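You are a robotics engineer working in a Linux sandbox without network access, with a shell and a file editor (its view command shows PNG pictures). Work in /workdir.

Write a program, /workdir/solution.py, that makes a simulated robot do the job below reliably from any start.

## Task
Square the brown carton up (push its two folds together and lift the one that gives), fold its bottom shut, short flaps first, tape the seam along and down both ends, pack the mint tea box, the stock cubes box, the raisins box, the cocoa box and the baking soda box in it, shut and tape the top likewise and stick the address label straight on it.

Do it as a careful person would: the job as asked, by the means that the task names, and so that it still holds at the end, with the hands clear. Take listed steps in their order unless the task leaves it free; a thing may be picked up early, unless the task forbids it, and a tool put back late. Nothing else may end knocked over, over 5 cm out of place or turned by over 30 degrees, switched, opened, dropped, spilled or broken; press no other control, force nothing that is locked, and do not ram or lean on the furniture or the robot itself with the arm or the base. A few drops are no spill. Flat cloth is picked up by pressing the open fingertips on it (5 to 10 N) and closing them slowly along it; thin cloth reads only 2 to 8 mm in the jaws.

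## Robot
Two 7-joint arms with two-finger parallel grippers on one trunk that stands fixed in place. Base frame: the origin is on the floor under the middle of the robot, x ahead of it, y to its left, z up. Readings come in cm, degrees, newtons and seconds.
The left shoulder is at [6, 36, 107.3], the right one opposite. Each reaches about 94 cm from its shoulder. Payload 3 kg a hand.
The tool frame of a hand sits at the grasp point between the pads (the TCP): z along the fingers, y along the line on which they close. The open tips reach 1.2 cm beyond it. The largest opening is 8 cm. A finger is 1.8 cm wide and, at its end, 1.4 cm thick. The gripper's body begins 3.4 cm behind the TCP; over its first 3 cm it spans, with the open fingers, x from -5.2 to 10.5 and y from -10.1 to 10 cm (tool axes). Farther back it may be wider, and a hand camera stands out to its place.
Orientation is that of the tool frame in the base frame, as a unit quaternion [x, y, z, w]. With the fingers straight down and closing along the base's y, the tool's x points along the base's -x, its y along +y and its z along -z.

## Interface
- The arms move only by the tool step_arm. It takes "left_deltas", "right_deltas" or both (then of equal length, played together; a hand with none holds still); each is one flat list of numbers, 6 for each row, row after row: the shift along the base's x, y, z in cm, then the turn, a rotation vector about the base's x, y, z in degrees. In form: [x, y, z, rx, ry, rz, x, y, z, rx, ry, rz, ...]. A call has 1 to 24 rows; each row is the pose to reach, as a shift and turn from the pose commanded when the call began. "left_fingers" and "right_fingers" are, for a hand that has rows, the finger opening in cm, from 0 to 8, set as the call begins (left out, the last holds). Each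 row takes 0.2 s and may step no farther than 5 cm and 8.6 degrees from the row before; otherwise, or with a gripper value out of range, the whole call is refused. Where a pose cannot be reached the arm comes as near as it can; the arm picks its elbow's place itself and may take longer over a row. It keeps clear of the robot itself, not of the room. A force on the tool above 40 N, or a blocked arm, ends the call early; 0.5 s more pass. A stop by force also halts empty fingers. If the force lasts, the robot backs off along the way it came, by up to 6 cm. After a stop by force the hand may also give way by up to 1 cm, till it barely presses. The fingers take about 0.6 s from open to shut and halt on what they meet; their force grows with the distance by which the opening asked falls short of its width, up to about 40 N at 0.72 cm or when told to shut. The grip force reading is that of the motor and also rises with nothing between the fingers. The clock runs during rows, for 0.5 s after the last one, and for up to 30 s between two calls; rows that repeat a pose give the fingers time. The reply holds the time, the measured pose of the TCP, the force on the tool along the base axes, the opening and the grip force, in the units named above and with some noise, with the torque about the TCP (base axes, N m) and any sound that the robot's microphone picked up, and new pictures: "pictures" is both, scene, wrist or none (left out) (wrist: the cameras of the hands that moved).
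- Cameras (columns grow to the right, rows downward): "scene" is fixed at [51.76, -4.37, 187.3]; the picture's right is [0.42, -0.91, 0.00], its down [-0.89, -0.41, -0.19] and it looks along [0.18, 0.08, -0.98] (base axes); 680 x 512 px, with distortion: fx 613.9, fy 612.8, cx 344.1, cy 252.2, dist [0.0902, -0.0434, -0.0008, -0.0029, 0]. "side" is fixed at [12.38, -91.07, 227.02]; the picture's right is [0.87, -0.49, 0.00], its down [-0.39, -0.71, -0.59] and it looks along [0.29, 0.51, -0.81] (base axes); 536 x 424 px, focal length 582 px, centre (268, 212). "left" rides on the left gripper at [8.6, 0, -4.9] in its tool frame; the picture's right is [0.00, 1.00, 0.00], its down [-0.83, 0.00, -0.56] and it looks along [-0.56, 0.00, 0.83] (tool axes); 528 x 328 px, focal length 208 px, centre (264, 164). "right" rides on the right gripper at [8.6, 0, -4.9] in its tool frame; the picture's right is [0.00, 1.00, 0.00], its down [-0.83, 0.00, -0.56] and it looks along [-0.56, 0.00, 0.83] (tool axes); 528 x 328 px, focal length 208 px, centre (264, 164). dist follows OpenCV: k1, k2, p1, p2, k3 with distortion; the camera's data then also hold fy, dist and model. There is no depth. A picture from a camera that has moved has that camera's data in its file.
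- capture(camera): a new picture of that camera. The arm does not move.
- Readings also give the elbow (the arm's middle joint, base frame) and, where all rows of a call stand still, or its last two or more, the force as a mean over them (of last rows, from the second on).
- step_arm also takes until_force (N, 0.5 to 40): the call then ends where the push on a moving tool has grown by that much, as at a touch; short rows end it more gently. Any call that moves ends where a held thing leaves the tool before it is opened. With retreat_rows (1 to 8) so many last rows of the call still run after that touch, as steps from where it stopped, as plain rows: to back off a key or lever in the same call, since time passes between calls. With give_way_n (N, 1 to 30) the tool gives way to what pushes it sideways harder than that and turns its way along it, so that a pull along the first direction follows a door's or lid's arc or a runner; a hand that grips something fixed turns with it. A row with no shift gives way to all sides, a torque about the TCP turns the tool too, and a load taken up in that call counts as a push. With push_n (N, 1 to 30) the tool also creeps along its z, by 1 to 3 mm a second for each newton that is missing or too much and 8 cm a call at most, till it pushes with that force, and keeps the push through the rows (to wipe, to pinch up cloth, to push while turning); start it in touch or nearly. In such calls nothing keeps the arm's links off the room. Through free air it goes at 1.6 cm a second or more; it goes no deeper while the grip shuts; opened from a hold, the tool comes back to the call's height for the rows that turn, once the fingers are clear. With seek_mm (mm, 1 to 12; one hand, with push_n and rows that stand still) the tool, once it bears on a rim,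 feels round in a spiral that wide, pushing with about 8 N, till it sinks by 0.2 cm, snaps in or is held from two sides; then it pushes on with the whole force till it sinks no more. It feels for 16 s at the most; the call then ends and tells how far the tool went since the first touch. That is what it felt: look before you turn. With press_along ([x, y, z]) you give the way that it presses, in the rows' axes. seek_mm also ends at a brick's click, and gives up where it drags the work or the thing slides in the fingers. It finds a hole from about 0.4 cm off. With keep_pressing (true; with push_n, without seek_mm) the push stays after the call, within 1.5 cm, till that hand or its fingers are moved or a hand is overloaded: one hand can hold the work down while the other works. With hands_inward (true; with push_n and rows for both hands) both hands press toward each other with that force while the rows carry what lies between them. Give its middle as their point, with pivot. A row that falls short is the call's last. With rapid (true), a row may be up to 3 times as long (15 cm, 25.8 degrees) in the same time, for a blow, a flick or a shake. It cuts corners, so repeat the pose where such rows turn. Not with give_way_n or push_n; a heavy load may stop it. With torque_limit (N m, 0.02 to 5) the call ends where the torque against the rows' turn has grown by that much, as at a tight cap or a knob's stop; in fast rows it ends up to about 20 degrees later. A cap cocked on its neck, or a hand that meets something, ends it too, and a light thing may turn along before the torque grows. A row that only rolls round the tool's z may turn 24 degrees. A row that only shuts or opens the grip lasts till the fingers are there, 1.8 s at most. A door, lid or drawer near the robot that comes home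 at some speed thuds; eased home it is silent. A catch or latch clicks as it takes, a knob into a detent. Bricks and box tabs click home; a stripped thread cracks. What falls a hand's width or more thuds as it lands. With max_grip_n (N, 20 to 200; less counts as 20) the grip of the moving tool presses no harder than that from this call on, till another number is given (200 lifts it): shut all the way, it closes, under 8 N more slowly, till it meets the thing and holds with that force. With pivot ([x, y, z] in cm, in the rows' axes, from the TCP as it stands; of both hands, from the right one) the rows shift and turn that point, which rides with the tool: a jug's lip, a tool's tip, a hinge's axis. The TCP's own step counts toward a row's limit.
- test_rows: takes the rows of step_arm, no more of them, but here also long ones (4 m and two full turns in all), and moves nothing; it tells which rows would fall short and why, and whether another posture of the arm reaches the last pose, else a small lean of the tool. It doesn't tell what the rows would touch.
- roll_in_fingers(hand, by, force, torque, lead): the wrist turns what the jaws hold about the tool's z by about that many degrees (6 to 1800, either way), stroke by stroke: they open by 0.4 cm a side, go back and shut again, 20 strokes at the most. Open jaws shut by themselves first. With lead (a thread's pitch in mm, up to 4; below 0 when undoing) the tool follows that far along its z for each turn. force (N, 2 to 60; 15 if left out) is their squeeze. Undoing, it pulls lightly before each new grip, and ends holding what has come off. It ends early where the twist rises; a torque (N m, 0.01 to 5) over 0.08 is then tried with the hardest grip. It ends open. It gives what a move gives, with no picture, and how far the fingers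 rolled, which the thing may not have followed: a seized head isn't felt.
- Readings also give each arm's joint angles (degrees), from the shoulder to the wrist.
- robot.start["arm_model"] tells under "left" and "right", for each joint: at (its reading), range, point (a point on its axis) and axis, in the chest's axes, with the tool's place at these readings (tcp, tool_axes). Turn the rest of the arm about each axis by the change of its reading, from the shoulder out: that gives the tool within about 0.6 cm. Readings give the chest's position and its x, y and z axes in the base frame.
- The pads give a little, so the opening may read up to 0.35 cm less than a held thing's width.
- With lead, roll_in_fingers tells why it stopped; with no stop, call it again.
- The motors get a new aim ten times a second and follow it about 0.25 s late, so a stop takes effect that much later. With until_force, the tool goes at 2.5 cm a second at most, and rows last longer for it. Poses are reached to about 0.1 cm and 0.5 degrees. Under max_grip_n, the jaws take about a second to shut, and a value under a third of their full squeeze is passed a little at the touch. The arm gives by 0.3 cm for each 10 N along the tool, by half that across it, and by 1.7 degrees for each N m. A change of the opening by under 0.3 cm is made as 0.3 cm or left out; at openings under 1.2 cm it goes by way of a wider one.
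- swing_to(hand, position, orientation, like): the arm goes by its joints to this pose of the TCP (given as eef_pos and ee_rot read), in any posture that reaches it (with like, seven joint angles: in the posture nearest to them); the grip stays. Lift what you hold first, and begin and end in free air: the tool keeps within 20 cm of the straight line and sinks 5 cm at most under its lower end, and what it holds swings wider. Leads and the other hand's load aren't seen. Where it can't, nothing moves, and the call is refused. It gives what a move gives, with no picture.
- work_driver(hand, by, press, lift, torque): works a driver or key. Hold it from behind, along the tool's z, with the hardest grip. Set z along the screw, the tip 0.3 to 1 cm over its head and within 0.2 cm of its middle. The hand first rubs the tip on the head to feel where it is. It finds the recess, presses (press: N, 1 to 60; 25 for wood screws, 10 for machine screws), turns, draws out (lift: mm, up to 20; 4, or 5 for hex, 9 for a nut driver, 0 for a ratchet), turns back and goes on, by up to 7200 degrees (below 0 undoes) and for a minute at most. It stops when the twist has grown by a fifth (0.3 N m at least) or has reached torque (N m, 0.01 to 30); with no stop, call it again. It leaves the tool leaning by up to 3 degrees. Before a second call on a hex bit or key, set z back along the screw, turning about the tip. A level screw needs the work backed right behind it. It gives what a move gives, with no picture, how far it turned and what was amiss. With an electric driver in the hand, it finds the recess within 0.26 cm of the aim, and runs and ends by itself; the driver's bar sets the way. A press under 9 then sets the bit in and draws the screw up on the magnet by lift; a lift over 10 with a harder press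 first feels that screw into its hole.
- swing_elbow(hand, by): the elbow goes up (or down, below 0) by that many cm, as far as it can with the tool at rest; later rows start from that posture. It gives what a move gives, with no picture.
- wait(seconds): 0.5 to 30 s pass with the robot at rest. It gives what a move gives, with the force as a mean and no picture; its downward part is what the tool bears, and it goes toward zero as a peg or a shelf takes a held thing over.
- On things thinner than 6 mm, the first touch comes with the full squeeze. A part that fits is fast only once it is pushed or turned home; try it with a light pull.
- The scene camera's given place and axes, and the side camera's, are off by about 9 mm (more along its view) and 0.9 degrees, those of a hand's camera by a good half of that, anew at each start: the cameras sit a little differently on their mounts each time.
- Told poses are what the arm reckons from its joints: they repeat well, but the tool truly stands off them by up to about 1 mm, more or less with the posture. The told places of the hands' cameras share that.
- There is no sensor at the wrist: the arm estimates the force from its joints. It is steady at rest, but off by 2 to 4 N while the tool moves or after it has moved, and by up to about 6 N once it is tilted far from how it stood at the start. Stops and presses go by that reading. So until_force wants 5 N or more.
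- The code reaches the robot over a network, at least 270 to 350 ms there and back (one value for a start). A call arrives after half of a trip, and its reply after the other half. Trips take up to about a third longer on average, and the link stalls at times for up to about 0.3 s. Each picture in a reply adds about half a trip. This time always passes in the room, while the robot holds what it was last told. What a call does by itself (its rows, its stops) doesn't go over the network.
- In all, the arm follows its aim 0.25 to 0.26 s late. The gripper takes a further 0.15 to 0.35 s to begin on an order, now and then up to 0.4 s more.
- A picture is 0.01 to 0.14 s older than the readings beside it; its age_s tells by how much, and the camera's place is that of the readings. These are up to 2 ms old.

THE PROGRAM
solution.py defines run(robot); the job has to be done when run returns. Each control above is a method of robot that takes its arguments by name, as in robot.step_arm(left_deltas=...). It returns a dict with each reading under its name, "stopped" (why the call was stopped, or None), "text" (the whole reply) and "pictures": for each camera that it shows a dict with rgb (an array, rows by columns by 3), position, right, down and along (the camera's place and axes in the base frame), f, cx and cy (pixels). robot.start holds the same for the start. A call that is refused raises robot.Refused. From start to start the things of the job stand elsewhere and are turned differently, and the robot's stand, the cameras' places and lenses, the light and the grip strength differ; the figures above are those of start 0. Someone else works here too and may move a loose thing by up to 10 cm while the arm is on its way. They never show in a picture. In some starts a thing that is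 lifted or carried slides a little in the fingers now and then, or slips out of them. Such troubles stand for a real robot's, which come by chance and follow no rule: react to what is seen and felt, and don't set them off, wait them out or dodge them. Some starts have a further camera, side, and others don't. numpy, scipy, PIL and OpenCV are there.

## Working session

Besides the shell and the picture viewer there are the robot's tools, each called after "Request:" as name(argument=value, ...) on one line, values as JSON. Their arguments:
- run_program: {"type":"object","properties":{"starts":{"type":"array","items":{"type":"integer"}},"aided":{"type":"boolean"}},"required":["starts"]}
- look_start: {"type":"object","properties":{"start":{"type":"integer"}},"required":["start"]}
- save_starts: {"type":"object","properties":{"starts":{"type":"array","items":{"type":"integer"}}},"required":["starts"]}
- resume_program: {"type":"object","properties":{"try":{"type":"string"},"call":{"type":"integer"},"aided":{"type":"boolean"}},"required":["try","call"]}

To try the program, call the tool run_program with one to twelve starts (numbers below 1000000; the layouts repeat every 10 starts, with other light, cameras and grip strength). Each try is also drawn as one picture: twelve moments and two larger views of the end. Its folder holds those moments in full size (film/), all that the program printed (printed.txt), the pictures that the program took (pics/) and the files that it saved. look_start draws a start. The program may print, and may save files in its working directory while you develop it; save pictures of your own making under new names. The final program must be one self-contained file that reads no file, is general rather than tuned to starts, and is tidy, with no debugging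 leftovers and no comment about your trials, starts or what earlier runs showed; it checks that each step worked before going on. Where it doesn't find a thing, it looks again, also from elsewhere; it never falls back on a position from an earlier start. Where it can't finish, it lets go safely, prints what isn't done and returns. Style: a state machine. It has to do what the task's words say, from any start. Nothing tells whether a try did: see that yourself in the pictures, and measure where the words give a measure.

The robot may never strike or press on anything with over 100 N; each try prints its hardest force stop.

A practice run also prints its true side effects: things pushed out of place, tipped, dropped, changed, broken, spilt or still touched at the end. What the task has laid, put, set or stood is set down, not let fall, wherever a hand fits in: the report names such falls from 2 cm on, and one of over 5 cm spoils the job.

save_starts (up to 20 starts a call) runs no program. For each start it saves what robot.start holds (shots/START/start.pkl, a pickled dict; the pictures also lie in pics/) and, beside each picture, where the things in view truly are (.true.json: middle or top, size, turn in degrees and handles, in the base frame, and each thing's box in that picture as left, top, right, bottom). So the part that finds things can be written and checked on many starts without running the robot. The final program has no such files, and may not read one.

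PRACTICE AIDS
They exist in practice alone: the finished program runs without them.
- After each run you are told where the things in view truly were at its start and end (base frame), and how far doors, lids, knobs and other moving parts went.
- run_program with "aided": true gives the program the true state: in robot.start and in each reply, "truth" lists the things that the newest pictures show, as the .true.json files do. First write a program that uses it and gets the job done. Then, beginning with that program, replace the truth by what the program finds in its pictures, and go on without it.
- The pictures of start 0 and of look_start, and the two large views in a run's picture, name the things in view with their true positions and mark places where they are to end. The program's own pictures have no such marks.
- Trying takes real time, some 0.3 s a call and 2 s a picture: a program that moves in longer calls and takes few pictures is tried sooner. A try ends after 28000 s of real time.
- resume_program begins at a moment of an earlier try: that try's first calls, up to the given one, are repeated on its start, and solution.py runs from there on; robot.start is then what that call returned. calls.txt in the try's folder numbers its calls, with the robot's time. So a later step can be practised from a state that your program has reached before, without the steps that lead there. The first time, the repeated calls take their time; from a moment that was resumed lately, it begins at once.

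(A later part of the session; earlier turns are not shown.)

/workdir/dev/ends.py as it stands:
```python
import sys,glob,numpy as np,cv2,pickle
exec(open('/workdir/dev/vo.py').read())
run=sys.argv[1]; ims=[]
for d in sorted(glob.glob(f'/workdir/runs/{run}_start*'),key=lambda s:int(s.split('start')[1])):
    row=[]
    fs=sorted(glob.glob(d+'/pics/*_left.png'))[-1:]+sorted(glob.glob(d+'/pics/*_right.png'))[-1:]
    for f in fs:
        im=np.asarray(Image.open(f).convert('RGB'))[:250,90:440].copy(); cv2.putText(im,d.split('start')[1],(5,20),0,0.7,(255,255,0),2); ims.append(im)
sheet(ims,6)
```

Request:
run_program(starts=[110,111,112,113,114,115,116,117,118,119])

```text
start 110: the program ran to its end; ended at 1003 s after 431 calls; force stops 0; side effects: none; picture: runs/110_start110/film.png
truly, at the start (base frame, cm): brown carton middle [72.5, 9.3, 74.2], turned -103.0 degrees; mint tea box middle [76.3, 29.6, 76.0], turned 160.0 degrees; brown carton inside top [68.2, 10.3, 81.8], turned -103.0 degrees; stock cubes box middle [65.1, 37.7, 75.3], turned 131.0 degrees; raisins box middle [93.8, 38.0, 75.6], turned -46.0 degrees; cocoa box middle [76.9, 38.8, 76.0], turned 24.0 degrees; baking soda box middle [88.9, 29.0, 75.5], turned 17.0 degrees; address label middle [62.3, -39.7, 81.5], turned -101.0 degrees; brown carton right bottom flap middle [60.1, -6.9, 74.4], turned to -0.0 degrees (shut 90.0, open 0.0); brown carton back bottom flap middle [60.5, -3.4, 75.1], turned to 0.0 degrees (shut 90.0, open 0.0); brown carton back wall middle [69.1, -5.4, 75.1], turned to 178.0 degrees (shut 90.0, open 0.0); brown carton back top flap middle [77.8, -7.3, 75.1], turned to 0.0 degrees (shut 90.0, open 0.0); label feeder middle [64.9, -40.1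, 77.7], turned -101.0 degrees; green tape gun middle [80.2, -22.5, 76.9], turned -4.0 degrees; brown carton front bottom flap middle [63.8, 11.2, 74.2], turned to 0.0 degrees (shut 90.0, open 0.0); brown carton left bottom flap middle [65.0, 14.6, 74.8], turned to 0.0 degrees (shut 90.0, open 0.0)
truly, at the end (base frame, cm): brown carton middle [67.3, 6.2, 79.2], turned -6.0 degrees; mint tea box middle [67.0, 2.5, 76.4], turned -96.0 degrees; brown carton inside top [66.5, -1.4, 74.8], turned -6.0 degrees; stock cubes box middle [66.2, -5.1, 75.6], turned -97.0 degrees; raisins box middle [66.2, -5.2, 78.5], turned 83.0 degrees; cocoa box middle [67.1, 2.5, 80.3], turned 84.0 degrees; baking soda box middle [66.1, -5.3, 81.6], turned -96.0 degrees; address label middle [68.0, 1.9, 84.5], turned -98.0 degrees; label feeder middle [64.9, -40.1, 77.7], turned -101.0 degrees
truly, parts that move: brown carton right bottom flap turns from 90 (shut) to 0 (open) degrees: -0 at the start, -0 to 153 on the way, 89.9 at the end; brown carton back bottom flap turns from 90 (shut) to 0 (open) degrees: 0 at the start, -2.3 to 90.4 on the way, 90 at the end; brown carton back wall turns from 90 (shut) to 0 (open) degrees: 178 at the start, 45 to 178 on the way, 92.6 at the end; brown carton back top flap turns from 90 (shut) to 0 (open) degrees: 0 at the start, -85.3 to 90.4 on the way, 90.2 at the end; brown carton front bottom flap turns from 90 (shut) to 0 (open) degrees: 0 at the start, -1.4 to 90.4 on the way, 90 at the end; brown carton left bottom flap turns from 90 (shut) to 0 (open) degrees: 0 at the start, 0 to 154.6 on the way, 90.2 at the end; brown carton left wall turns from 90 (shut) to 0 (open) degrees: 2 at the start, 2 to 135 on the way, 87.4 at the end;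 brown carton right wall turns from 90 (shut) to 0 (open) degrees: 2 at the start, 2 to 135 on the way, 87.4 at the end
The carton is packed, taped and labelled.

start 111: the program ran to its end; ended at 1036 s after 459 calls; force stops 0; side effects: none; picture: runs/110_start111/film.png
truly, at the start (base frame, cm): brown carton middle [71.0, 15.5, 74.2], turned -90.0 degrees; mint tea box middle [83.2, 30.3, 76.0], turned 168.0 degrees; brown carton inside top [66.5, 15.5, 81.8], turned -90.0 degrees; stock cubes box middle [59.7, 45.1, 75.3], turned 111.0 degrees; raisins box middle [69.4, 36.4, 75.6], turned 167.0 degrees; cocoa box middle [82.6, 39.1, 76.0], turned 175.0 degrees; baking soda box middle [89.3, 21.3, 75.5], turned -49.0 degrees; address label middle [74.1, -33.5, 81.5], turned -95.0 degrees; brown carton back bottom flap middle [62.1, 0.5, 75.1], turned to 0.0 degrees (shut 90.0, open 0.0); brown carton right bottom flap middle [62.5, -3.0, 74.4], turned to -0.0 degrees (shut 90.0, open 0.0); brown carton back wall middle [71.0, 0.5, 75.1], turned to 178.0 degrees (shut 90.0, open 0.0); green tape gun middle [70.5, -17.2, 76.9], turned -7.0 degrees; brown carton front bottom flap middle [62.1, 15.5, 74.2], turned to 0.0 degrees (shut 90.0, open 0.0); brown carton back top flap middle [79.9, 0.5, 75.1], turned to 0.0 degrees (shut 90.0, open 0.0); brown carton left bottom flap middle [62.5, 19.0, 74.8], turned to 0.0 degrees (shut 90.0, open 0.0); brown carton left wall middle [71.0, 19.0, 74.8], turned to 2.0 degrees (shut 90.0, open 0.0)
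truly, at the end (base frame, cm): brown carton middle [61.9, 12.2, 79.2], turned -11.0 degrees; mint tea box middle [61.2, 8.5, 76.3], turned 79.0 degrees; brown carton inside top [60.5, 4.6, 74.8], turned -11.0 degrees; stock cubes box middle [59.8, 1.1, 75.6], turned -101.0 degrees; raisins box middle [59.8, 0.9, 78.5], turned -101.0 degrees; cocoa box middle [61.3, 8.5, 80.3], turned -101.0 degrees; baking soda box middle [59.8, 0.8, 81.6], turned -101.0 degrees; address label middle [61.3, 8.2, 84.5], turned -101.0 degrees; brown carton left top flap middle [53.5, 6.1, 83.5], turned to 95.6 degrees (shut 90.0, open 0.0); brown carton left wall middle [49.8, 6.7, 79.2], turned to 87.5 degrees (shut 90.0, open 0.0); brown carton front top flap middle [61.2, 8.4, 84.3], turned to 90.4 degrees (shut 90.0, open 0.0); yellow ramekin middle [61.0, -48.0, 75.6], turned -90.0 degrees; drawer peg middle [59.0, -61.9, 78.9], turned -90.0 degrees
truly, parts that move: brown carton back bottom flap turns from 90 (shut) to 0 (open) degrees: 0 at the start, -2.3 to 90.4 on the way, 90 at the end; brown carton right bottom flap turns from 90 (shut) to 0 (open) degrees: -0 at the start, -0 to 153.7 on the way, 89.9 at the end; brown carton back wall turns from 90 (shut) to 0 (open) degrees: 178 at the start, 45 to 178 on the way, 92.5 at the end; brown carton front bottom flap turns from 90 (shut) to 0 (open) degrees: 0 at the start, -1.4 to 90.4 on the way, 90 at the end; brown carton back top flap turns from 90 (shut) to 0 (open) degrees: 0 at the start, -84 to 90.4 on the way, 90.2 at the end; brown carton left bottom flap turns from 90 (shut) to 0 (open) degrees: 0 at the start, 0 to 154.9 on the way, 90.4 at the end; brown carton left wall turns from 90 (shut) to 0 (open) degrees: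 2 at the start, 2 to 135 on the way, 87.5 at the end; brown carton right wall turns from 90 (shut) to 0 (open) degrees: 2 at the start, 2 to 135 on the way, 87.4 at the end
The carton is packed, taped and labelled.

start 112: the program ran to its end; ended at 1100 s after 487 calls; force stops 0; side effects: none; picture: runs/110_start112/film.png
truly, at the start (base frame, cm): brown carton middle [67.9, -2.0, 74.2], turned -70.0 degrees; mint tea box middle [75.6, 26.7, 76.0], turned -86.0 degrees; brown carton inside top [63.7, -3.5, 81.8], turned -70.0 degrees; stock cubes box middle [63.5, 16.4, 75.3], turned -5.0 degrees; raisins box middle [65.0, 30.9, 75.6], turned 44.0 degrees; cocoa box middle [92.5, 30.8, 76.0], turned 11.0 degrees; baking soda box middle [88.5, 19.9, 75.5], turned 106.0 degrees; address label middle [65.4, -49.0, 81.5], turned -90.0 degrees; brown carton front bottom flap middle [59.5, -5.0, 74.2], turned to 0.0 degrees (shut 90.0, open 0.0); brown carton left bottom flap middle [58.7, -1.6, 74.8], turned to 0.0 degrees (shut 90.0, open 0.0); brown carton back bottom flap middle [64.6, -19.1, 75.1], turned to 0.0 degrees (shut 90.0, open 0.0); brown carton left wall middle [66.7, 1.3, 74.8], turned to 2.0 degrees (shut 90.0, open 0.0); brown carton back wall middle [73.0, -16.1, 75.1], turned to 178.0 degrees (shut 90.0, open 0.0); brown carton left top flap middle [74.7, 4.2, 74.8], turned to 0.0 degrees (shut 90.0, open 0.0); brown carton front top flap middle [76.2, 1.1, 74.2], turned to 0.0 degrees (shut 90.0, open 0.0); brown carton back top flap middle [81.3, -13.0, 75.1], turned to 0.0 degrees (shut 90.0, open 0.0)
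truly, at the end (base frame, cm): brown carton middle [68.4, 4.7, 79.2], turned -15.0 degrees; mint tea box middle [67.6, 1.0, 76.3], turned -105.0 degrees; brown carton inside top [66.5, -2.8, 74.8], turned -15.0 degrees; stock cubes box middle [65.8, -6.6, 75.6], turned 75.0 degrees; raisins box middle [65.8, -6.7, 78.5], turned 75.0 degrees; cocoa box middle [67.7, 0.9, 80.3], turned 75.0 degrees; baking soda box middle [65.7, -6.9, 81.6], turned 75.0 degrees; address label middle [66.9, 0.8, 84.5], turned -105.0 degrees
truly, parts that move: brown carton front bottom flap turns from 90 (shut) to 0 (open) degrees: 0 at the start, -1.4 to 90.3 on the way, 90 at the end; brown carton left bottom flap turns from 90 (shut) to 0 (open) degrees: 0 at the start, 0 to 150.6 on the way, 89.7 at the end; brown carton back bottom flap turns from 90 (shut) to 0 (open) degrees: 0 at the start, -2.3 to 90.4 on the way, 90 at the end; brown carton left wall turns from 90 (shut) to 0 (open) degrees: 2 at the start, 2 to 135 on the way, 87.9 at the end; brown carton back wall turns from 90 (shut) to 0 (open) degrees: 178 at the start, 45 to 178 on the way, 92.1 at the end; brown carton left top flap turns from 90 (shut) to 0 (open) degrees: 0 at the start, -39 to 157.2 on the way, 94.9 at the end; brown carton front top flap turns from 90 (shut) to 0 (open) degrees: 0 at the start, -83.5 to 90.4 on the way, 90.3 at the end; brown carton back top flap turns from 90 (shut) to 0 (open) degrees: 0 at the start, -83 to 90.4 on the way, 90.3 at the end
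pack: a move ended early: stopped in row 4 (left hand): the held thing left the tool; the commanded pose is now the measured one
The carton is packed, taped and labelled.

start 113: the program ran to its end; ended at 1143 s after 498 calls; force stops 0; side effects: none; picture: runs/110_start113/film.png
truly, at the start (base frame, cm): brown carton middle [71.0, 20.5, 74.2], turned -90.0 degrees; mint tea box middle [57.7, 35.3, 76.0], turned -165.0 degrees; brown carton inside top [66.5, 20.5, 81.8], turned -90.0 degrees; stock cubes box middle [62.7, 50.3, 75.3], turned -129.0 degrees; raisins box middle [88.7, 26.0, 75.6], turned -89.0 degrees; cocoa box middle [69.6, 39.8, 76.0], turned -124.0 degrees; baking soda box middle [84.0, 48.5, 75.5], turned -159.0 degrees; address label middle [61.5, -28.0, 81.5], turned -90.0 degrees; brown carton left bottom flap middle [62.5, 24.0, 74.8], turned to 0.0 degrees (shut 90.0, open 0.0); brown carton front bottom flap middle [62.1, 20.5, 74.2], turned to 0.0 degrees (shut 90.0, open 0.0); brown carton back bottom flap middle [62.1, 5.5, 75.1], turned to 0.0 degrees (shut 90.0, open 0.0); brown carton left wall middle [71.0, 24.0, 74.8], turned to 2.0 degrees (shut 90.0, open 0.0)
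truly, at the end (base frame, cm): brown carton middle [62.5, 13.7, 79.2], turned -7.0 degrees; mint tea box middle [62.4, 10.0, 76.3], turned -97.0 degrees; brown carton inside top [61.5, 6.1, 74.8], turned -7.0 degrees; stock cubes box middle [61.5, 2.2, 75.6], turned -97.0 degrees; raisins box middle [61.5, 2.1, 78.5], turned 83.0 degrees; cocoa box middle [62.4, 10.0, 80.3], turned 83.0 degrees; baking soda box middle [61.5, 2.0, 81.6], turned 83.0 degrees; address label middle [62.1, 9.6, 84.5], turned -98.0 degrees; brown carton left top flap middle [54.6, 7.2, 83.7], turned to 93.7 degrees (shut 90.0, open 0.0); label feeder middle [64.1, -28.0, 77.7], turned -90.0 degrees; brown carton left wall middle [50.8, 7.5, 79.2], turned to 87.5 degrees (shut 90.0, open 0.0); yellow ramekin middle [61.0, -43.0, 75.6], turned -90.0 degrees; brown carton front top flap middle [62.0, 10.0, 84.3], turned to 90.4 degrees (shut 90.0, open 0.0); drawer peg middle [59.0, -56.9, 78.9], turned -90.0 degrees; drawer peg middle [59.0, -61.1, 78.9], turned -90.0 degrees
truly, parts that move: brown carton left bottom flap turns from 90 (shut) to 0 (open) degrees: 0 at the start, 0 to 152.6 on the way, 89.7 at the end; brown carton front bottom flap turns from 90 (shut) to 0 (open) degrees: 0 at the start, -1.5 to 90.4 on the way, 90 at the end; brown carton back bottom flap turns from 90 (shut) to 0 (open) degrees: 0 at the start, -2.2 to 90.4 on the way, 90 at the end; brown carton left wall turns from 90 (shut) to 0 (open) degrees: 2 at the start, 2 to 135 on the way, 87.5 at the end; brown carton back wall turns from 90 (shut) to 0 (open) degrees: 178 at the start, 45 to 178 on the way, 92.5 at the end; brown carton back top flap turns from 90 (shut) to 0 (open) degrees: 0 at the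 start, -85 to 90.4 on the way, 90.2 at the end; brown carton right wall turns from 90 (shut) to 0 (open) degrees: 2 at the start, 2 to 135 on the way, 87.5 at the end; brown carton right bottom flap turns from 90 (shut) to 0 (open) degrees: -0 at the start, -0 to 154.4 on the way, 90.1 at the end
start_tape: a move ended early: stopped in row 9 (right hand): the held thing left the tool; the commanded pose is now the measured one
pack: a move ended early: stopped in row 3 (left hand): the held thing left the tool; the commanded pose is now the measured one
The carton is packed, taped and labelled.

start 114: the program ran to its end; ended at 1022 s after 455 calls; force stops 1, the hardest at 40 N; side effects: none; picture: runs/110_start114/film.png
truly, at the start (base frame, cm): brown carton middle [65.6, 15.8, 74.2], turned -94.0 degrees; mint tea box middle [86.2, 22.9, 76.0], turned 31.0 degrees; brown carton inside top [61.2, 16.1, 81.8], turned -94.0 degrees; stock cubes box middle [67.4, 44.1, 75.3], turned -78.0 degrees; raisins box middle [84.2, 9.3, 75.6], turned 16.0 degrees; cocoa box middle [78.7, 45.8, 76.0], turned -113.0 degrees; baking soda box middle [91.5, 34.9, 75.5], turned -95.0 degrees; address label middle [61.5, -33.0, 81.5], turned -90.0 degrees; green tape gun middle [72.9, -19.5, 76.9], turned 0.0 degrees; brown carton back wall middle [64.5, 0.8, 75.1], turned to 178.0 degrees (shut 90.0, open 0.0); label feeder middle [64.1, -33.0, 77.7], turned -90.0 degrees; brown carton back top flap middle [73.4, 0.2, 75.1], turned to 0.0 degrees (shut 90.0, open 0.0); brown carton back bottom flap middle [55.6, 1.5, 75.1], turned to 0.0 degrees (shut 90.0, open 0.0); brown carton front top flap middle [74.5, 15.1, 74.2], turned to 0.0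 degrees (shut 90.0, open 0.0); brown carton front bottom flap middle [56.8, 16.5, 74.2], turned to 0.0 degrees (shut 90.0, open 0.0); brown carton left wall middle [65.9, 19.3, 74.8], turned to 2.0 degrees (shut 90.0, open 0.0)
truly, at the end (base frame, cm): brown carton middle [65.2, 8.1, 79.2], turned -8.0 degrees; mint tea box middle [64.7, 4.4, 76.3], turned 82.0 degrees; brown carton inside top [64.1, 0.5, 74.8], turned -8.0 degrees; stock cubes box middle [63.7, -3.4, 75.6], turned 82.0 degrees; raisins box middle [63.7, -3.6, 78.5], turned 82.0 degrees; cocoa box middle [64.8, 4.4, 80.3], turned -98.0 degrees; baking soda box middle [63.6, -3.7, 81.6], turned 82.0 degrees; address label middle [64.8, 3.9, 84.5], turned -99.0 degrees; label feeder middle [64.1, -33.0, 77.7], turned -90.0 degrees; yellow ramekin middle [61.0, -48.0, 75.6], turned -90.0 degrees; brown carton left top flap middle [57.1, 1.6, 83.6], turned to 95.0 degrees (shut 90.0, open 0.0); drawer peg middle [59.0, -61.9, 78.9], turned -90.0 degrees
truly, parts that move: brown carton back wall turns from 90 (shut) to 0 (open) degrees: 178 at the start, 45 to 178 on the way, 92.5 at the end; brown carton back top flap turns from 90 (shut) to 0 (open) degrees: 0 at the start, -84.6 to 90.4 on the way, 90.2 at the end; brown carton back bottom flap turns from 90 (shut) to 0 (open) degrees: 0 at the start, -2.3 to 90.4 on the way, 90 at the end; brown carton front top flap turns from 90 (shut) to 0 (open) degrees: 0 at the start, -84.2 to 90.4 on the way, 90.4 at the end; brown carton front bottom flap turns from 90 (shut) to 0 (open) degrees: 0 at the start, -1.4 to 90.4 on the way, 90 at the end; brown carton left wall turns from 90 (shut) to 0 (open) degrees: 2 at the start, 2 to 135 on the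 way, 87.5 at the end; brown carton left bottom flap turns from 90 (shut) to 0 (open) degrees: 0 at the start, 0 to 152 on the way, 89.7 at the end; brown carton right wall turns from 90 (shut) to 0 (open) degrees: 2 at the start, 2 to 135 on the way, 87.5 at the end
The carton is packed, taped and labelled.

start 115: the program ran to its end; ended at 1126 s after 499 calls; force stops 0; side effects: none; picture: runs/110_start115/film.png
truly, at the start (base frame, cm): brown carton middle [71.0, 10.5, 74.2], turned -90.0 degrees; mint tea box middle [62.8, 29.2, 76.0], turned 9.0 degrees; brown carton inside top [66.5, 10.5, 81.8], turned -90.0 degrees; stock cubes box middle [54.2, 34.7, 75.3], turned 86.0 degrees; raisins box middle [75.8, 28.9, 75.6], turned 68.0 degrees; cocoa box middle [81.0, 42.4, 76.0], turned 73.0 degrees; baking soda box middle [87.4, 31.5, 75.5], turned -64.0 degrees; address label middle [61.5, -38.0, 81.5], turned -90.0 degrees; brown carton back bottom flap middle [62.1, -4.5, 75.1], turned to 0.0 degrees (shut 90.0, open 0.0); brown carton right bottom flap middle [62.5, -8.0, 74.4], turned to -0.0 degrees (shut 90.0, open 0.0); brown carton front bottom flap middle [62.1, 10.5, 74.2], turned to 0.0 degrees (shut 90.0, open 0.0); brown carton left bottom flap middle [62.5, 14.0, 74.8], turned to 0.0 degrees (shut 90.0, open 0.0); brown carton back wall middle [71.0, -4.5, 75.1], turned to 178.0 degrees (shut 90.0, open 0.0); brown carton right wall middle [71.0, -8.0, 74.4], turned to 2.0 degrees (shut 90.0, open 0.0)
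truly, at the end (base frame, cm): brown carton middle [66.0, 5.6, 79.2], turned -8.0 degrees; mint tea box middle [65.8, 1.9, 76.3], turned -98.0 degrees; brown carton inside top [65.0, -2.0, 74.8], turned -8.0 degrees; stock cubes box middle [64.9, -5.8, 75.6], turned -97.0 degrees; raisins box middle [64.8, -6.1, 78.5], turned 82.0 degrees; cocoa box middle [65.8, 1.9, 80.3], turned 82.0 degrees; baking soda box middle [64.8, -6.2, 81.6], turned -97.0 degrees; address label middle [65.0, 1.6, 84.5], turned -97.0 degrees; label feeder middle [64.1, -38.0, 77.7], turned -90.0 degrees; yellow ramekin middle [61.0, -53.0, 75.6], turned -90.0 degrees
truly, parts that move: brown carton back bottom flap turns from 90 (shut) to 0 (open) degrees: 0 at the start, -2.3 to 90.4 on the way, 90 at the end; brown carton right bottom flap turns from 90 (shut) to 0 (open) degrees: -0 at the start, -0 to 154.6 on the way, 90.1 at the end; brown carton front bottom flap turns from 90 (shut) to 0 (open) degrees: 0 at the start, -1.4 to 90.4 on the way, 90 at the end; brown carton left bottom flap turns from 90 (shut) to 0 (open) degrees: 0 at the start, 0 to 154.9 on the way, 90.3 at the end; brown carton back wall turns from 90 (shut) to 0 (open) degrees: 178 at the start, 45 to 178 on the way, 92.6 at the end; brown carton right wall turns from 90 (shut) to 0 (open) degrees: 2 at the start, 2 to 135 on the way, 87.4 at the end; brown carton left wall turns from 90 (shut) to 0 (open) degrees: 2 at the start, 2 to 135 on the way, 87.4 at the end; brown carton left top flap turns from 90 (shut) to 0 (open) degrees: 0 at the start, -38.7 to 158.7 on the way, 95.9 at the end
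make_room: a move ended early: stopped in row 3 (left hand): the held thing left the tool; the commanded pose is now the measured one
recover: the mint tea box has left the fingers
start_tape: a move ended early: stopped in row 10 (right hand): the held thing left the tool; the commanded pose is now the measured one
The carton is packed, taped and labelled.

start 116: the program ran to its end; ended at 1200 s after 517 calls; force stops 0; side effects: none; picture: runs/110_start116/film.png
truly, at the start (base frame, cm): brown carton middle [64.7, 11.6, 74.2], turned -82.0 degrees; mint tea box middle [60.7, 31.1, 76.0], turned 122.0 degrees; brown carton inside top [60.3, 11.0, 81.8], turned -82.0 degrees; stock cubes box middle [58.1, 41.6, 75.3], turned -165.0 degrees; raisins box middle [73.4, 32.3, 75.6], turned 95.0 degrees; cocoa box middle [70.2, 41.3, 76.0], turned -153.0 degrees; baking soda box middle [86.9, 29.4, 75.5], turned 37.0 degrees; address label middle [63.2, -39.3, 81.5], turned -84.0 degrees; brown carton left bottom flap middle [55.8, 13.9, 74.8], turned to 0.0 degrees (shut 90.0, open 0.0); brown carton right bottom flap middle [58.9, -7.9, 74.4], turned to -0.0 degrees (shut 90.0, open 0.0); brown carton back bottom flap middle [58.1, -4.5, 75.1], turned to 0.0 degrees (shut 90.0, open 0.0); brown carton right wall middle [67.4, -6.7, 74.4], turned to 2.0 degrees (shut 90.0, open 0.0); brown carton back wall middle [66.9, -3.2, 75.1], turned to 178.0 degrees (shut 90.0, open 0.0); green tape gun middle [69.1, -23.8, 76.9], turned -1.0 degrees; brown carton front bottom flap middle [55.9, 10.4, 74.2], turned to 0.0 degrees (shut 90.0, open 0.0); brown carton left wall middle [64.2, 15.1, 74.8], turned to 2.0 degrees (shut 90.0, open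 0.0)
truly, at the end (base frame, cm): brown carton middle [66.4, 5.8, 79.2], turned -11.0 degrees; mint tea box middle [65.9, 2.1, 76.3], turned 79.0 degrees; brown carton inside top [64.9, -1.7, 74.8], turned -11.0 degrees; stock cubes box middle [64.3, -5.5, 75.6], turned 77.0 degrees; raisins box middle [64.3, -5.7, 78.5], turned -102.0 degrees; cocoa box middle [65.9, 2.1, 80.3], turned 79.0 degrees; baking soda box middle [64.2, -5.8, 81.6], turned -103.0 degrees; address label middle [65.2, 1.6, 84.5], turned -102.0 degrees; label feeder middle [65.7, -39.0, 77.7], turned -84.0 degrees; yellow ramekin middle [61.0, -53.0, 75.6], turned -90.0 degrees
truly, parts that move: brown carton left bottom flap turns from 90 (shut) to 0 (open) degrees: 0 at the start, 0 to 153.6 on the way, 89.7 at the end; brown carton right bottom flap turns from 90 (shut) to 0 (open) degrees: -0 at the start, -0 to 155.6 on the way, 90.7 at the end; brown carton back bottom flap turns from 90 (shut) to 0 (open) degrees: 0 at the start, -2.3 to 90.4 on the way, 90 at the end; brown carton right wall turns from 90 (shut) to 0 (open) degrees: 2 at the start, 2 to 135 on the way, 87.5 at the end; brown carton back wall turns from 90 (shut) to 0 (open) degrees: 178 at the start, 45 to 178 on the way, 92.5 at the end; brown carton front bottom flap turns from 90 (shut) to 0 (open) degrees: 0 at the start, -1.4 to 90.4 on the way, 90 at the end; brown carton left wall turns from 90 (shut) to 0 (open) degrees: 2 at the start, 2 to 135 on the way, 87.5 at the end; brown carton right top flap turns from 90 (shut) to 0 (open) degrees: -0 at the start, -39 to 151.4 on the way, 91.3 at the end
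start_tape: the tape does not stick
The carton is packed, taped and labelled.

start 117: the program ran to its end; ended at 1051 s after 454 calls; force stops 0; side effects: none; picture: runs/110_start117/film.png
truly, at the start (base frame, cm): brown carton middle [68.4, 10.9, 74.2], turned -78.0 degrees; mint tea box middle [63.6, 31.1, 76.0], turned 95.0 degrees; brown carton inside top [64.0, 10.0, 81.8], turned -78.0 degrees; stock cubes box middle [92.8, 29.0, 75.3], turned 89.0 degrees; raisins box middle [77.1, 30.0, 75.6], turned 73.0 degrees; cocoa box middle [74.3, 39.8, 76.0], turned -95.0 degrees; baking soda box middle [92.9, 38.8, 75.5], turned -155.0 degrees; address label middle [66.5, -39.2, 81.5], turned -99.0 degrees; brown carton back bottom flap middle [62.7, -5.6, 75.1], turned to 0.0 degrees (shut 90.0, open 0.0); brown carton front bottom flap middle [59.7, 9.1, 74.2], turned to 0.0 degrees (shut 90.0, open 0.0); brown carton left bottom flap middle [59.3, 12.6, 74.8], turned to 0.0 degrees (shut 90.0, open 0.0); brown carton back wall middle [71.4, -3.8, 75.1], turned to 178.0 degrees (shut 90.0, open 0.0); brown carton left wall middle [67.7, 14.3, 74.8], turned to 2.0 degrees (shut 90.0, open 0.0); brown carton left top flap middle [76.0, 16.1, 74.8], turned to 0.0 degrees (shut 90.0, open 0.0); brown carton back top flap middle [80.1, -2.0, 75.1], turned to 0.0 degrees (shut 90.0, open 0.0); brown carton front top flap middle [77.1, 12.7, 74.2], turned to 0.0 degrees (shut 90.0, open 0.0)
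truly, at the end (base frame, cm): brown carton middle [68.0, 6.1, 79.2], turned -7.0 degrees; mint tea box middle [67.7, 2.4, 76.3], turned 83.0 degrees; brown carton inside top [67.0, -1.5, 74.8], turned -7.0 degrees; stock cubes box middle [66.8, -5.4, 75.6], turned 83.0 degrees; raisins box middle [66.8, -5.6, 78.5], turned -98.0 degrees; cocoa box middle [67.9, 2.4, 80.3], turned -98.0 degrees; baking soda box middle [66.7, -5.7, 81.6], turned 83.0 degrees; address label middle [67.1, 2.1, 84.5], turned -98.0 degrees; label feeder middle [69.0, -39.6, 77.7], turned -99.0 degrees
truly, parts that move: brown carton back bottom flap turns from 90 (shut) to 0 (open) degrees: 0 at the start, -2.4 to 90.5 on the way, 90 at the end; brown carton front bottom flap turns from 90 (shut) to 0 (open) degrees: 0 at the start, -1.4 to 90.4 on the way, 90 at the end; brown carton left bottom flap turns from 90 (shut) to 0 (open) degrees: 0 at the start, 0 to 151.4 on the way, 89.7 at the end; brown carton back wall turns from 90 (shut) to 0 (open) degrees: 178 at the start, 45 to 178 on the way, 92.5 at the end; brown carton left wall turns from 90 (shut) to 0 (open) degrees: 2 at the start, 2 to 135 on the way, 87.5 at the end; brown carton left top flap turns from 90 (shut) to 0 (open) degrees: 0 at the start, -37.6 to 158.6 on the way, 95.3 at the end; brown carton back top flap turns from 90 (shut) to 0 (open) degrees: 0 at the start, -84 to 90.4 on the way, 90.3 at the end; brown carton front top flap turns from 90 (shut) to 0 (open) degrees: 0 at the start, -84.6 to 90.4 on the way, 90.4 at the end
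pack: the fingers do not get round the raisins box
The carton is packed, taped and labelled.

start 118: the program ran to its end; ended at 1082 s after 505 calls; force stops 0; side effects: none; picture: runs/110_start118/film.png
truly, at the start (base frame, cm): brown carton middle [71.0, 10.5, 74.2], turned -90.0 degrees; mint tea box middle [67.2, 27.9, 76.0], turned 135.0 degrees; brown carton inside top [66.6, 10.5, 81.8], turned -90.0 degrees; stock cubes box middle [90.6, 25.7, 75.3], turned 81.0 degrees; raisins box middle [58.2, 30.1, 75.6], turned -82.0 degrees; cocoa box middle [71.9, 39.6, 76.0], turned -143.0 degrees; baking soda box middle [55.1, 16.6, 75.5], turned 72.0 degrees; address label middle [66.9, -38.9, 81.5], turned -106.0 degrees; brown carton back bottom flap middle [62.1, -4.5, 75.1], turned to 0.0 degrees (shut 90.0, open 0.0); brown carton front bottom flap middle [62.1, 10.5, 74.2], turned to 0.0 degrees (shut 90.0, open 0.0); brown carton back wall middle [71.0, -4.5, 75.1], turned to 178.0 degrees (shut 90.0, open 0.0); brown carton right wall middle [71.0, -8.0, 74.4], turned to 2.0 degrees (shut 90.0, open 0.0); brown carton left bottom flap middle [62.5, 14.0, 74.8], turned to 0.0 degrees (shut 90.0, open 0.0); brown carton left wall middle [71.0, 14.0, 74.8], turned to 2.0 degrees (shut 90.0, open 0.0); brown carton back top flap middle [79.9, -4.5, 75.1], turned to 0.0 degrees (shut 90.0, open 0.0); green tape gun middle [77.3, -21.5, 76.9], turned -2.0 degrees
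truly, at the end (base frame, cm): brown carton middle [64.3, 6.0, 79.2], turned -6.0 degrees; mint tea box middle [64.1, 2.3, 76.4], turned 84.0 degrees; brown carton inside top [63.5, -1.6, 74.8], turned -6.0 degrees; stock cubes box middle [63.3, -5.5, 75.6], turned 84.0 degrees; raisins box middle [63.3, -5.7, 78.5], turned 84.0 degrees; cocoa box middle [64.0, 2.3, 80.4], turned 84.0 degrees; baking soda box middle [63.4, -5.9, 81.6], turned 84.0 degrees; address label middle [65.0, 1.8, 84.5], turned -96.0 degrees; yellow ramekin middle [61.0, -53.0, 75.6], turned -90.0 degrees; label feeder middle [69.3, -39.7, 77.7], turned -106.0 degrees; brown carton left top flap middle [56.4, -0.8, 83.7], turned to 93.3 degrees (shut 90.0, open 0.0)
truly, parts that move: brown carton back bottom flap turns from 90 (shut) to 0 (open) degrees: 0 at the start, -2.3 to 90.4 on the way, 90 at the end; brown carton front bottom flap turns from 90 (shut) to 0 (open) degrees: 0 at the start, -1.4 to 90.4 on the way, 90 at the end; brown carton back wall turns from 90 (shut) to 0 (open) degrees: 178 at the start, 45 to 178 on the way, 92 at the end; brown carton right wall turns from 90 (shut) to 0 (open) degrees: 2 at the start, 2 to 135 on the way, 88 at the end; brown carton left bottom flap turns from 90 (shut) to 0 (open) degrees: 0 at the start, 0 to 152.6 on the way, 89.7 at the end; brown carton left wall turns from 90 (shut) to 0 (open) degrees: 2 at the start, 2 to 135 on the way, 88 at the end; brown carton back top flap turns from 90 (shut) to 0 (open) degrees: 0 at the start, -84.6 to 90.4 on the way, 90.2 at the end; brown carton right bottom flap turns from 90 (shut) to 0 (open) degrees: -0 at the start, -0 to 153.6 on the way, 89.8 at the end
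press_label: a swing ended early: refused: the controller broke the call off; the robot may have moved
press_label: a move ended early: refused: the controller broke the call off; the robot may have moved
recover: a move ended early: refused: the controller broke the call off; the robot may have moved
The carton is packed, taped and labelled.

start 119: the program ran to its end; ended at 1277 s after 551 calls; force stops 0; side effects: none; picture: runs/110_start119/film.png
truly, at the start (base frame, cm): brown carton middle [71.0, 5.5, 74.2], turned -90.0 degrees; mint tea box middle [88.3, 26.6, 76.0], turned 0.0 degrees; brown carton inside top [66.5, 5.5, 81.8], turned -90.0 degrees; stock cubes box middle [63.3, 37.8, 75.3], turned -98.0 degrees; raisins box middle [73.5, 26.0, 75.6], turned -38.0 degrees; cocoa box middle [83.9, 36.7, 76.0], turned -64.0 degrees; baking soda box middle [89.7, 19.0, 75.5], turned -88.0 degrees; address label middle [61.5, -43.0, 81.5], turned -90.0 degrees; brown carton back bottom flap middle [62.1, -9.5, 75.1], turned to 0.0 degrees (shut 90.0, open 0.0); brown carton right bottom flap middle [62.5, -13.0, 74.4], turned to -0.0 degrees (shut 90.0, open 0.0); brown carton back wall middle [71.0, -9.5, 75.1], turned to 178.0 degrees (shut 90.0, open 0.0); brown carton front bottom flap middle [62.1, 5.5, 74.2], turned to 0.0 degrees (shut 90.0, open 0.0); green tape gun middle [72.9, -29.5, 76.9], turned 0.0 degrees; brown carton left bottom flap middle [62.5, 9.0, 74.8], turned to 0.0 degrees (shut 90.0, open 0.0); label feeder middle [64.1, -43.0, 77.7], turned -90.0 degrees; brown carton back top flap middle [79.9, -9.5, 75.1], turned to 0.0 degrees (shut 90.0, open 0.0)
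truly, at the end (base frame, cm): brown carton middle [65.1, 6.6, 79.2], turned -12.0 degrees; mint tea box middle [64.8, 2.9, 76.3], turned 78.0 degrees; brown carton inside top [63.5, -0.9, 74.8], turned -12.0 degrees; stock cubes box middle [63.2, -4.7, 75.6], turned 78.0 degrees; raisins box middle [63.1, -5.0, 78.5], turned 78.0 degrees; cocoa box middle [64.8, 2.8, 80.3], turned 78.0 degrees; baking soda box middle [63.1, -5.1, 81.6], turned -102.0 degrees; address label middle [64.0, 2.7, 84.5], turned -102.0 degrees; label feeder middle [64.1, -43.0, 77.7], turned -90.0 degrees
truly, parts that move: brown carton back bottom flap turns from 90 (shut) to 0 (open) degrees: 0 at the start, -2.3 to 90.4 on the way, 90 at the end; brown carton right bottom flap turns from 90 (shut) to 0 (open) degrees: -0 at the start, -0 to 152 on the way, 89.8 at the end; brown carton back wall turns from 90 (shut) to 0 (open) degrees: 178 at the start, 45 to 178 on the way, 92.6 at the end; brown carton front bottom flap turns from 90 (shut) to 0 (open) degrees: 0 at the start, -1.4 to 90.4 on the way, 90 at the end; brown carton left bottom flap turns from 90 (shut) to 0 (open) degrees: 0 at the start, 0 to 157.5 on the way, 91.8 at the end; brown carton back top flap turns from 90 (shut) to 0 (open) degrees: 0 at the start, -86.2 to 90.4 on the way, 90.2 at the end; brown carton left wall turns from 90 (shut) to 0 (open) degrees: 2 at the start, 2 to 135 on the way, 87.4 at the end; brown carton right wall turns from 90 (shut) to 0 (open) degrees: 2 at the start, 2 to 135 on the way, 87.4 at the end
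start_tape: the gun has left the fingers
pack: a move ended early: stopped in row 24 (left hand): the held thing left the tool; the commanded pose is now the measured one
The carton is packed, taped and labelled.
```

```bash
cd /workdir; cp solution.py /tmp/solution_110.py; python3 dev/ends.py 110; uptime; for s in 110 111 112 113 114 115 116 117 118 119; do stat -c '%y %n' runs/110_start$s/calls.txt; done
```

```text
 04:25:15 up 22:49,  0 users,  load average: 0.24, 0.07, 0.02
1970-01-01 00:00:00.000000000 +0000 runs/110_start110/calls.txt
1970-01-01 00:00:00.000000000 +0000 runs/110_start111/calls.txt
1970-01-01 00:00:00.000000000 +0000 runs/110_start112/calls.txt
1970-01-01 00:00:00.000000000 +0000 runs/110_start113/calls.txt
1970-01-01 00:00:00.000000000 +0000 runs/110_start114/calls.txt
1970-01-01 00:00:00.000000000 +0000 runs/110_start115/calls.txt
1970-01-01 00:00:00.000000000 +0000 runs/110_start116/calls.txt
1970-01-01 00:00:00.000000000 +0000 runs/110_start117/calls.txt
1970-01-01 00:00:00.000000000 +0000 runs/110_start118/calls.txt
1970-01-01 00:00:00.000000000 +0000 runs/110_start119/calls.txt
```

View /workdir/v/a.png

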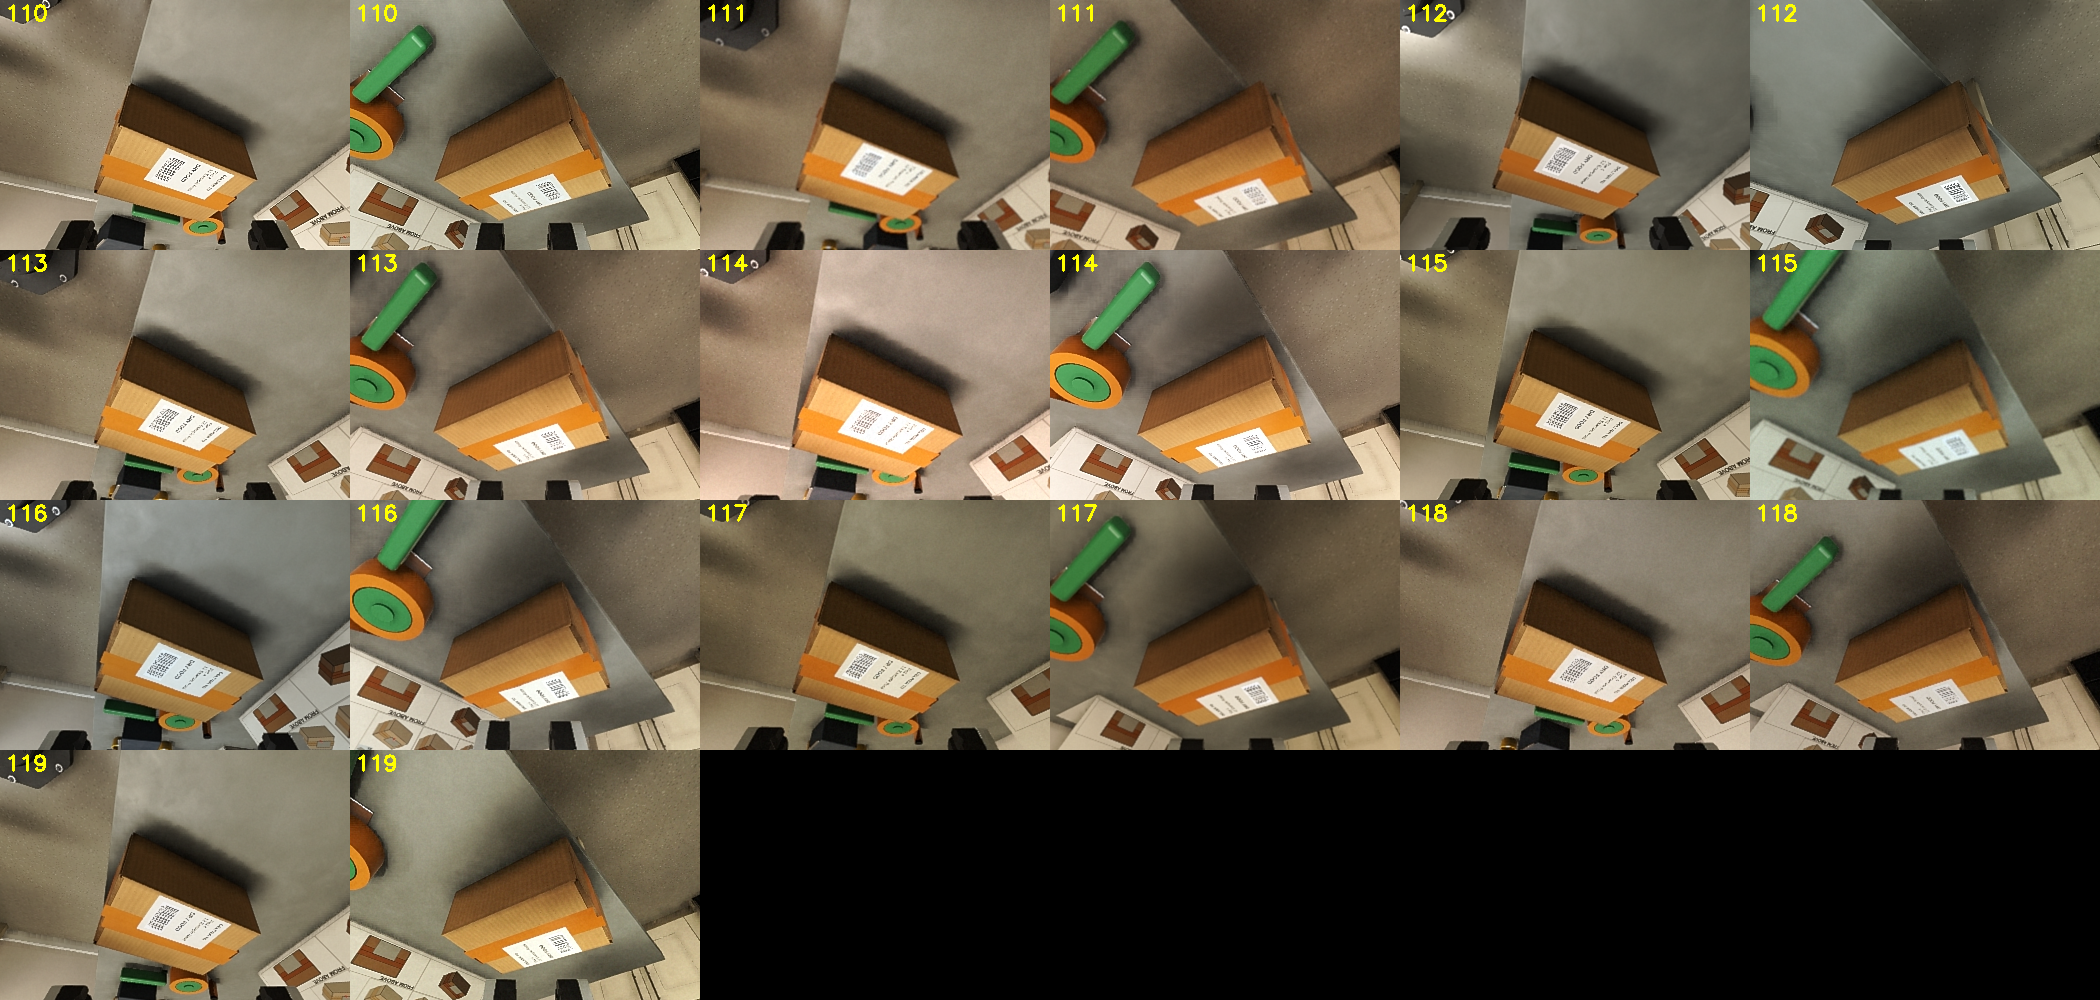

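```bash
cd /workdir; cmp solution.py /tmp/solution_110.py && echo same; echo "--114"; grep -n -i "force\|stopp" runs/110_start114/calls.txt | grep -iv "until_force" | head -8 | cut -c1-260; echo "--118"; tail -42 runs/110_start118/calls.txt | cut -c1-150; echo "--tidy"; grep -n -i "trial\|debug\|start [0-9]\|earlier run\|TODO\|pickle\|imwrite\|truth\|open(" solution.py | head; grep -c "print(" solution.py; grep -n "print(" solution.py | cut -c1-170
```

```text
same
--114
--118
461 1011.0 s step_arm
462 1013.6 s swing_to
463 1013.9 s capture
464 1016.9 s step_arm
465 1017.2 s capture
466 1017.6 s capture
467 1018.1 s capture
468 1020.7 s step_arm
469 1021.0 s capture
470 1021.5 s capture
471 1021.9 s capture
472 1029.1 s step_arm
473 1031.8 s swing_to
474 1032.1 s capture
475 1037.3 s step_arm
476 1039.6 s swing_to
477 1041.8 s swing_to
478 1042.1 s capture
479 1044.9 s step_arm
480 1045.2 s capture
481 1045.6 s capture
482 1046.0 s capture
483 1048.8 s step_arm
484 1049.0 s capture
485 1049.5 s capture
486 1049.9 s capture
487 1053.3 s step_arm
488 1055.5 s step_arm
489 1056.7 s step_arm
490 1059.1 s step_arm
491 1060.3 s step_arm
492 1062.7 s step_arm
493 1064.0 s step_arm
494 1066.4 s step_arm
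495 1067.6 s step_arm
496 1070.0 s step_arm
497 1071.2 s step_arm
498 1073.6 s step_arm
499 1074.8 s step_arm
500 1077.3 s step_arm
501 1078.5 s step_arm
502 1082.1 s step_arm
--tidy
3
1991:        print("The hands are not clear of the work.")
2000:                print(f"{state.__name__}: {trouble}")
2005:        print(f"Not done: {'; '.join(self.steps)}" if self.steps else "The carton is packed, taped and labelled.")
```

View /workdir/runs/110_start118/film.png

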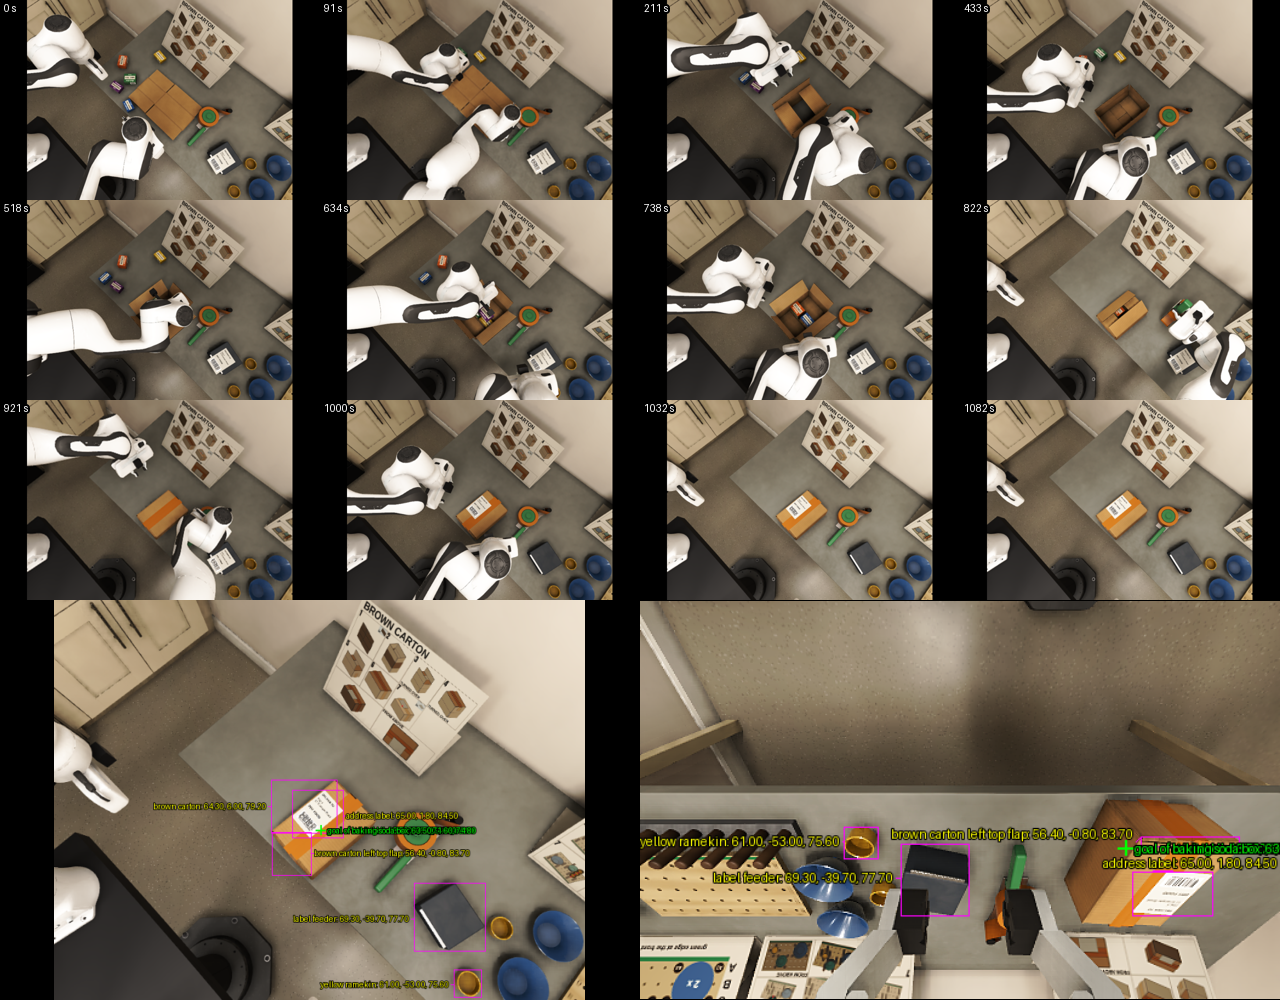

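View /workdir/runs/110_start116/film.png

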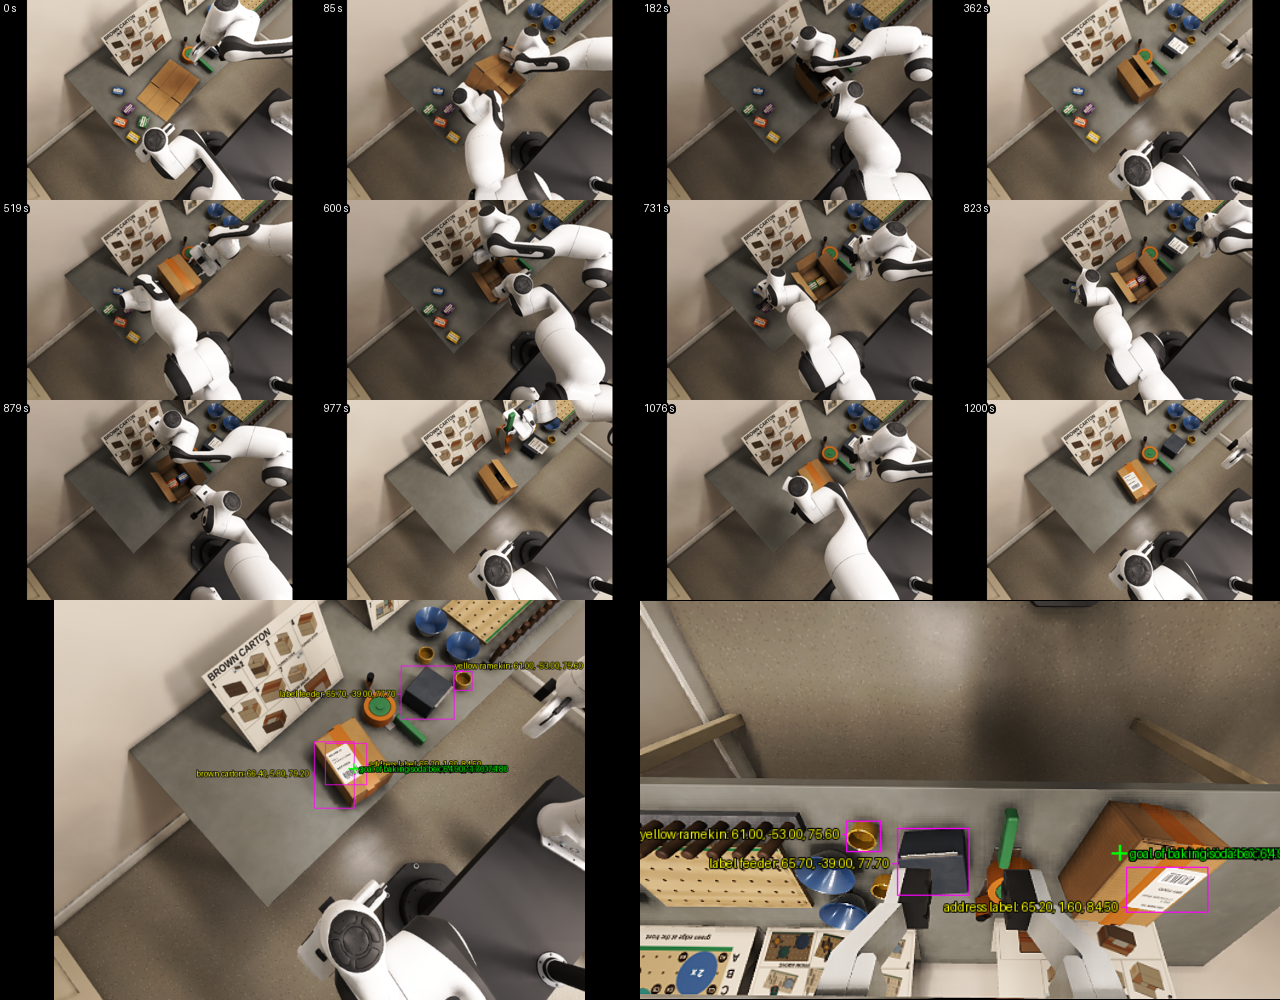

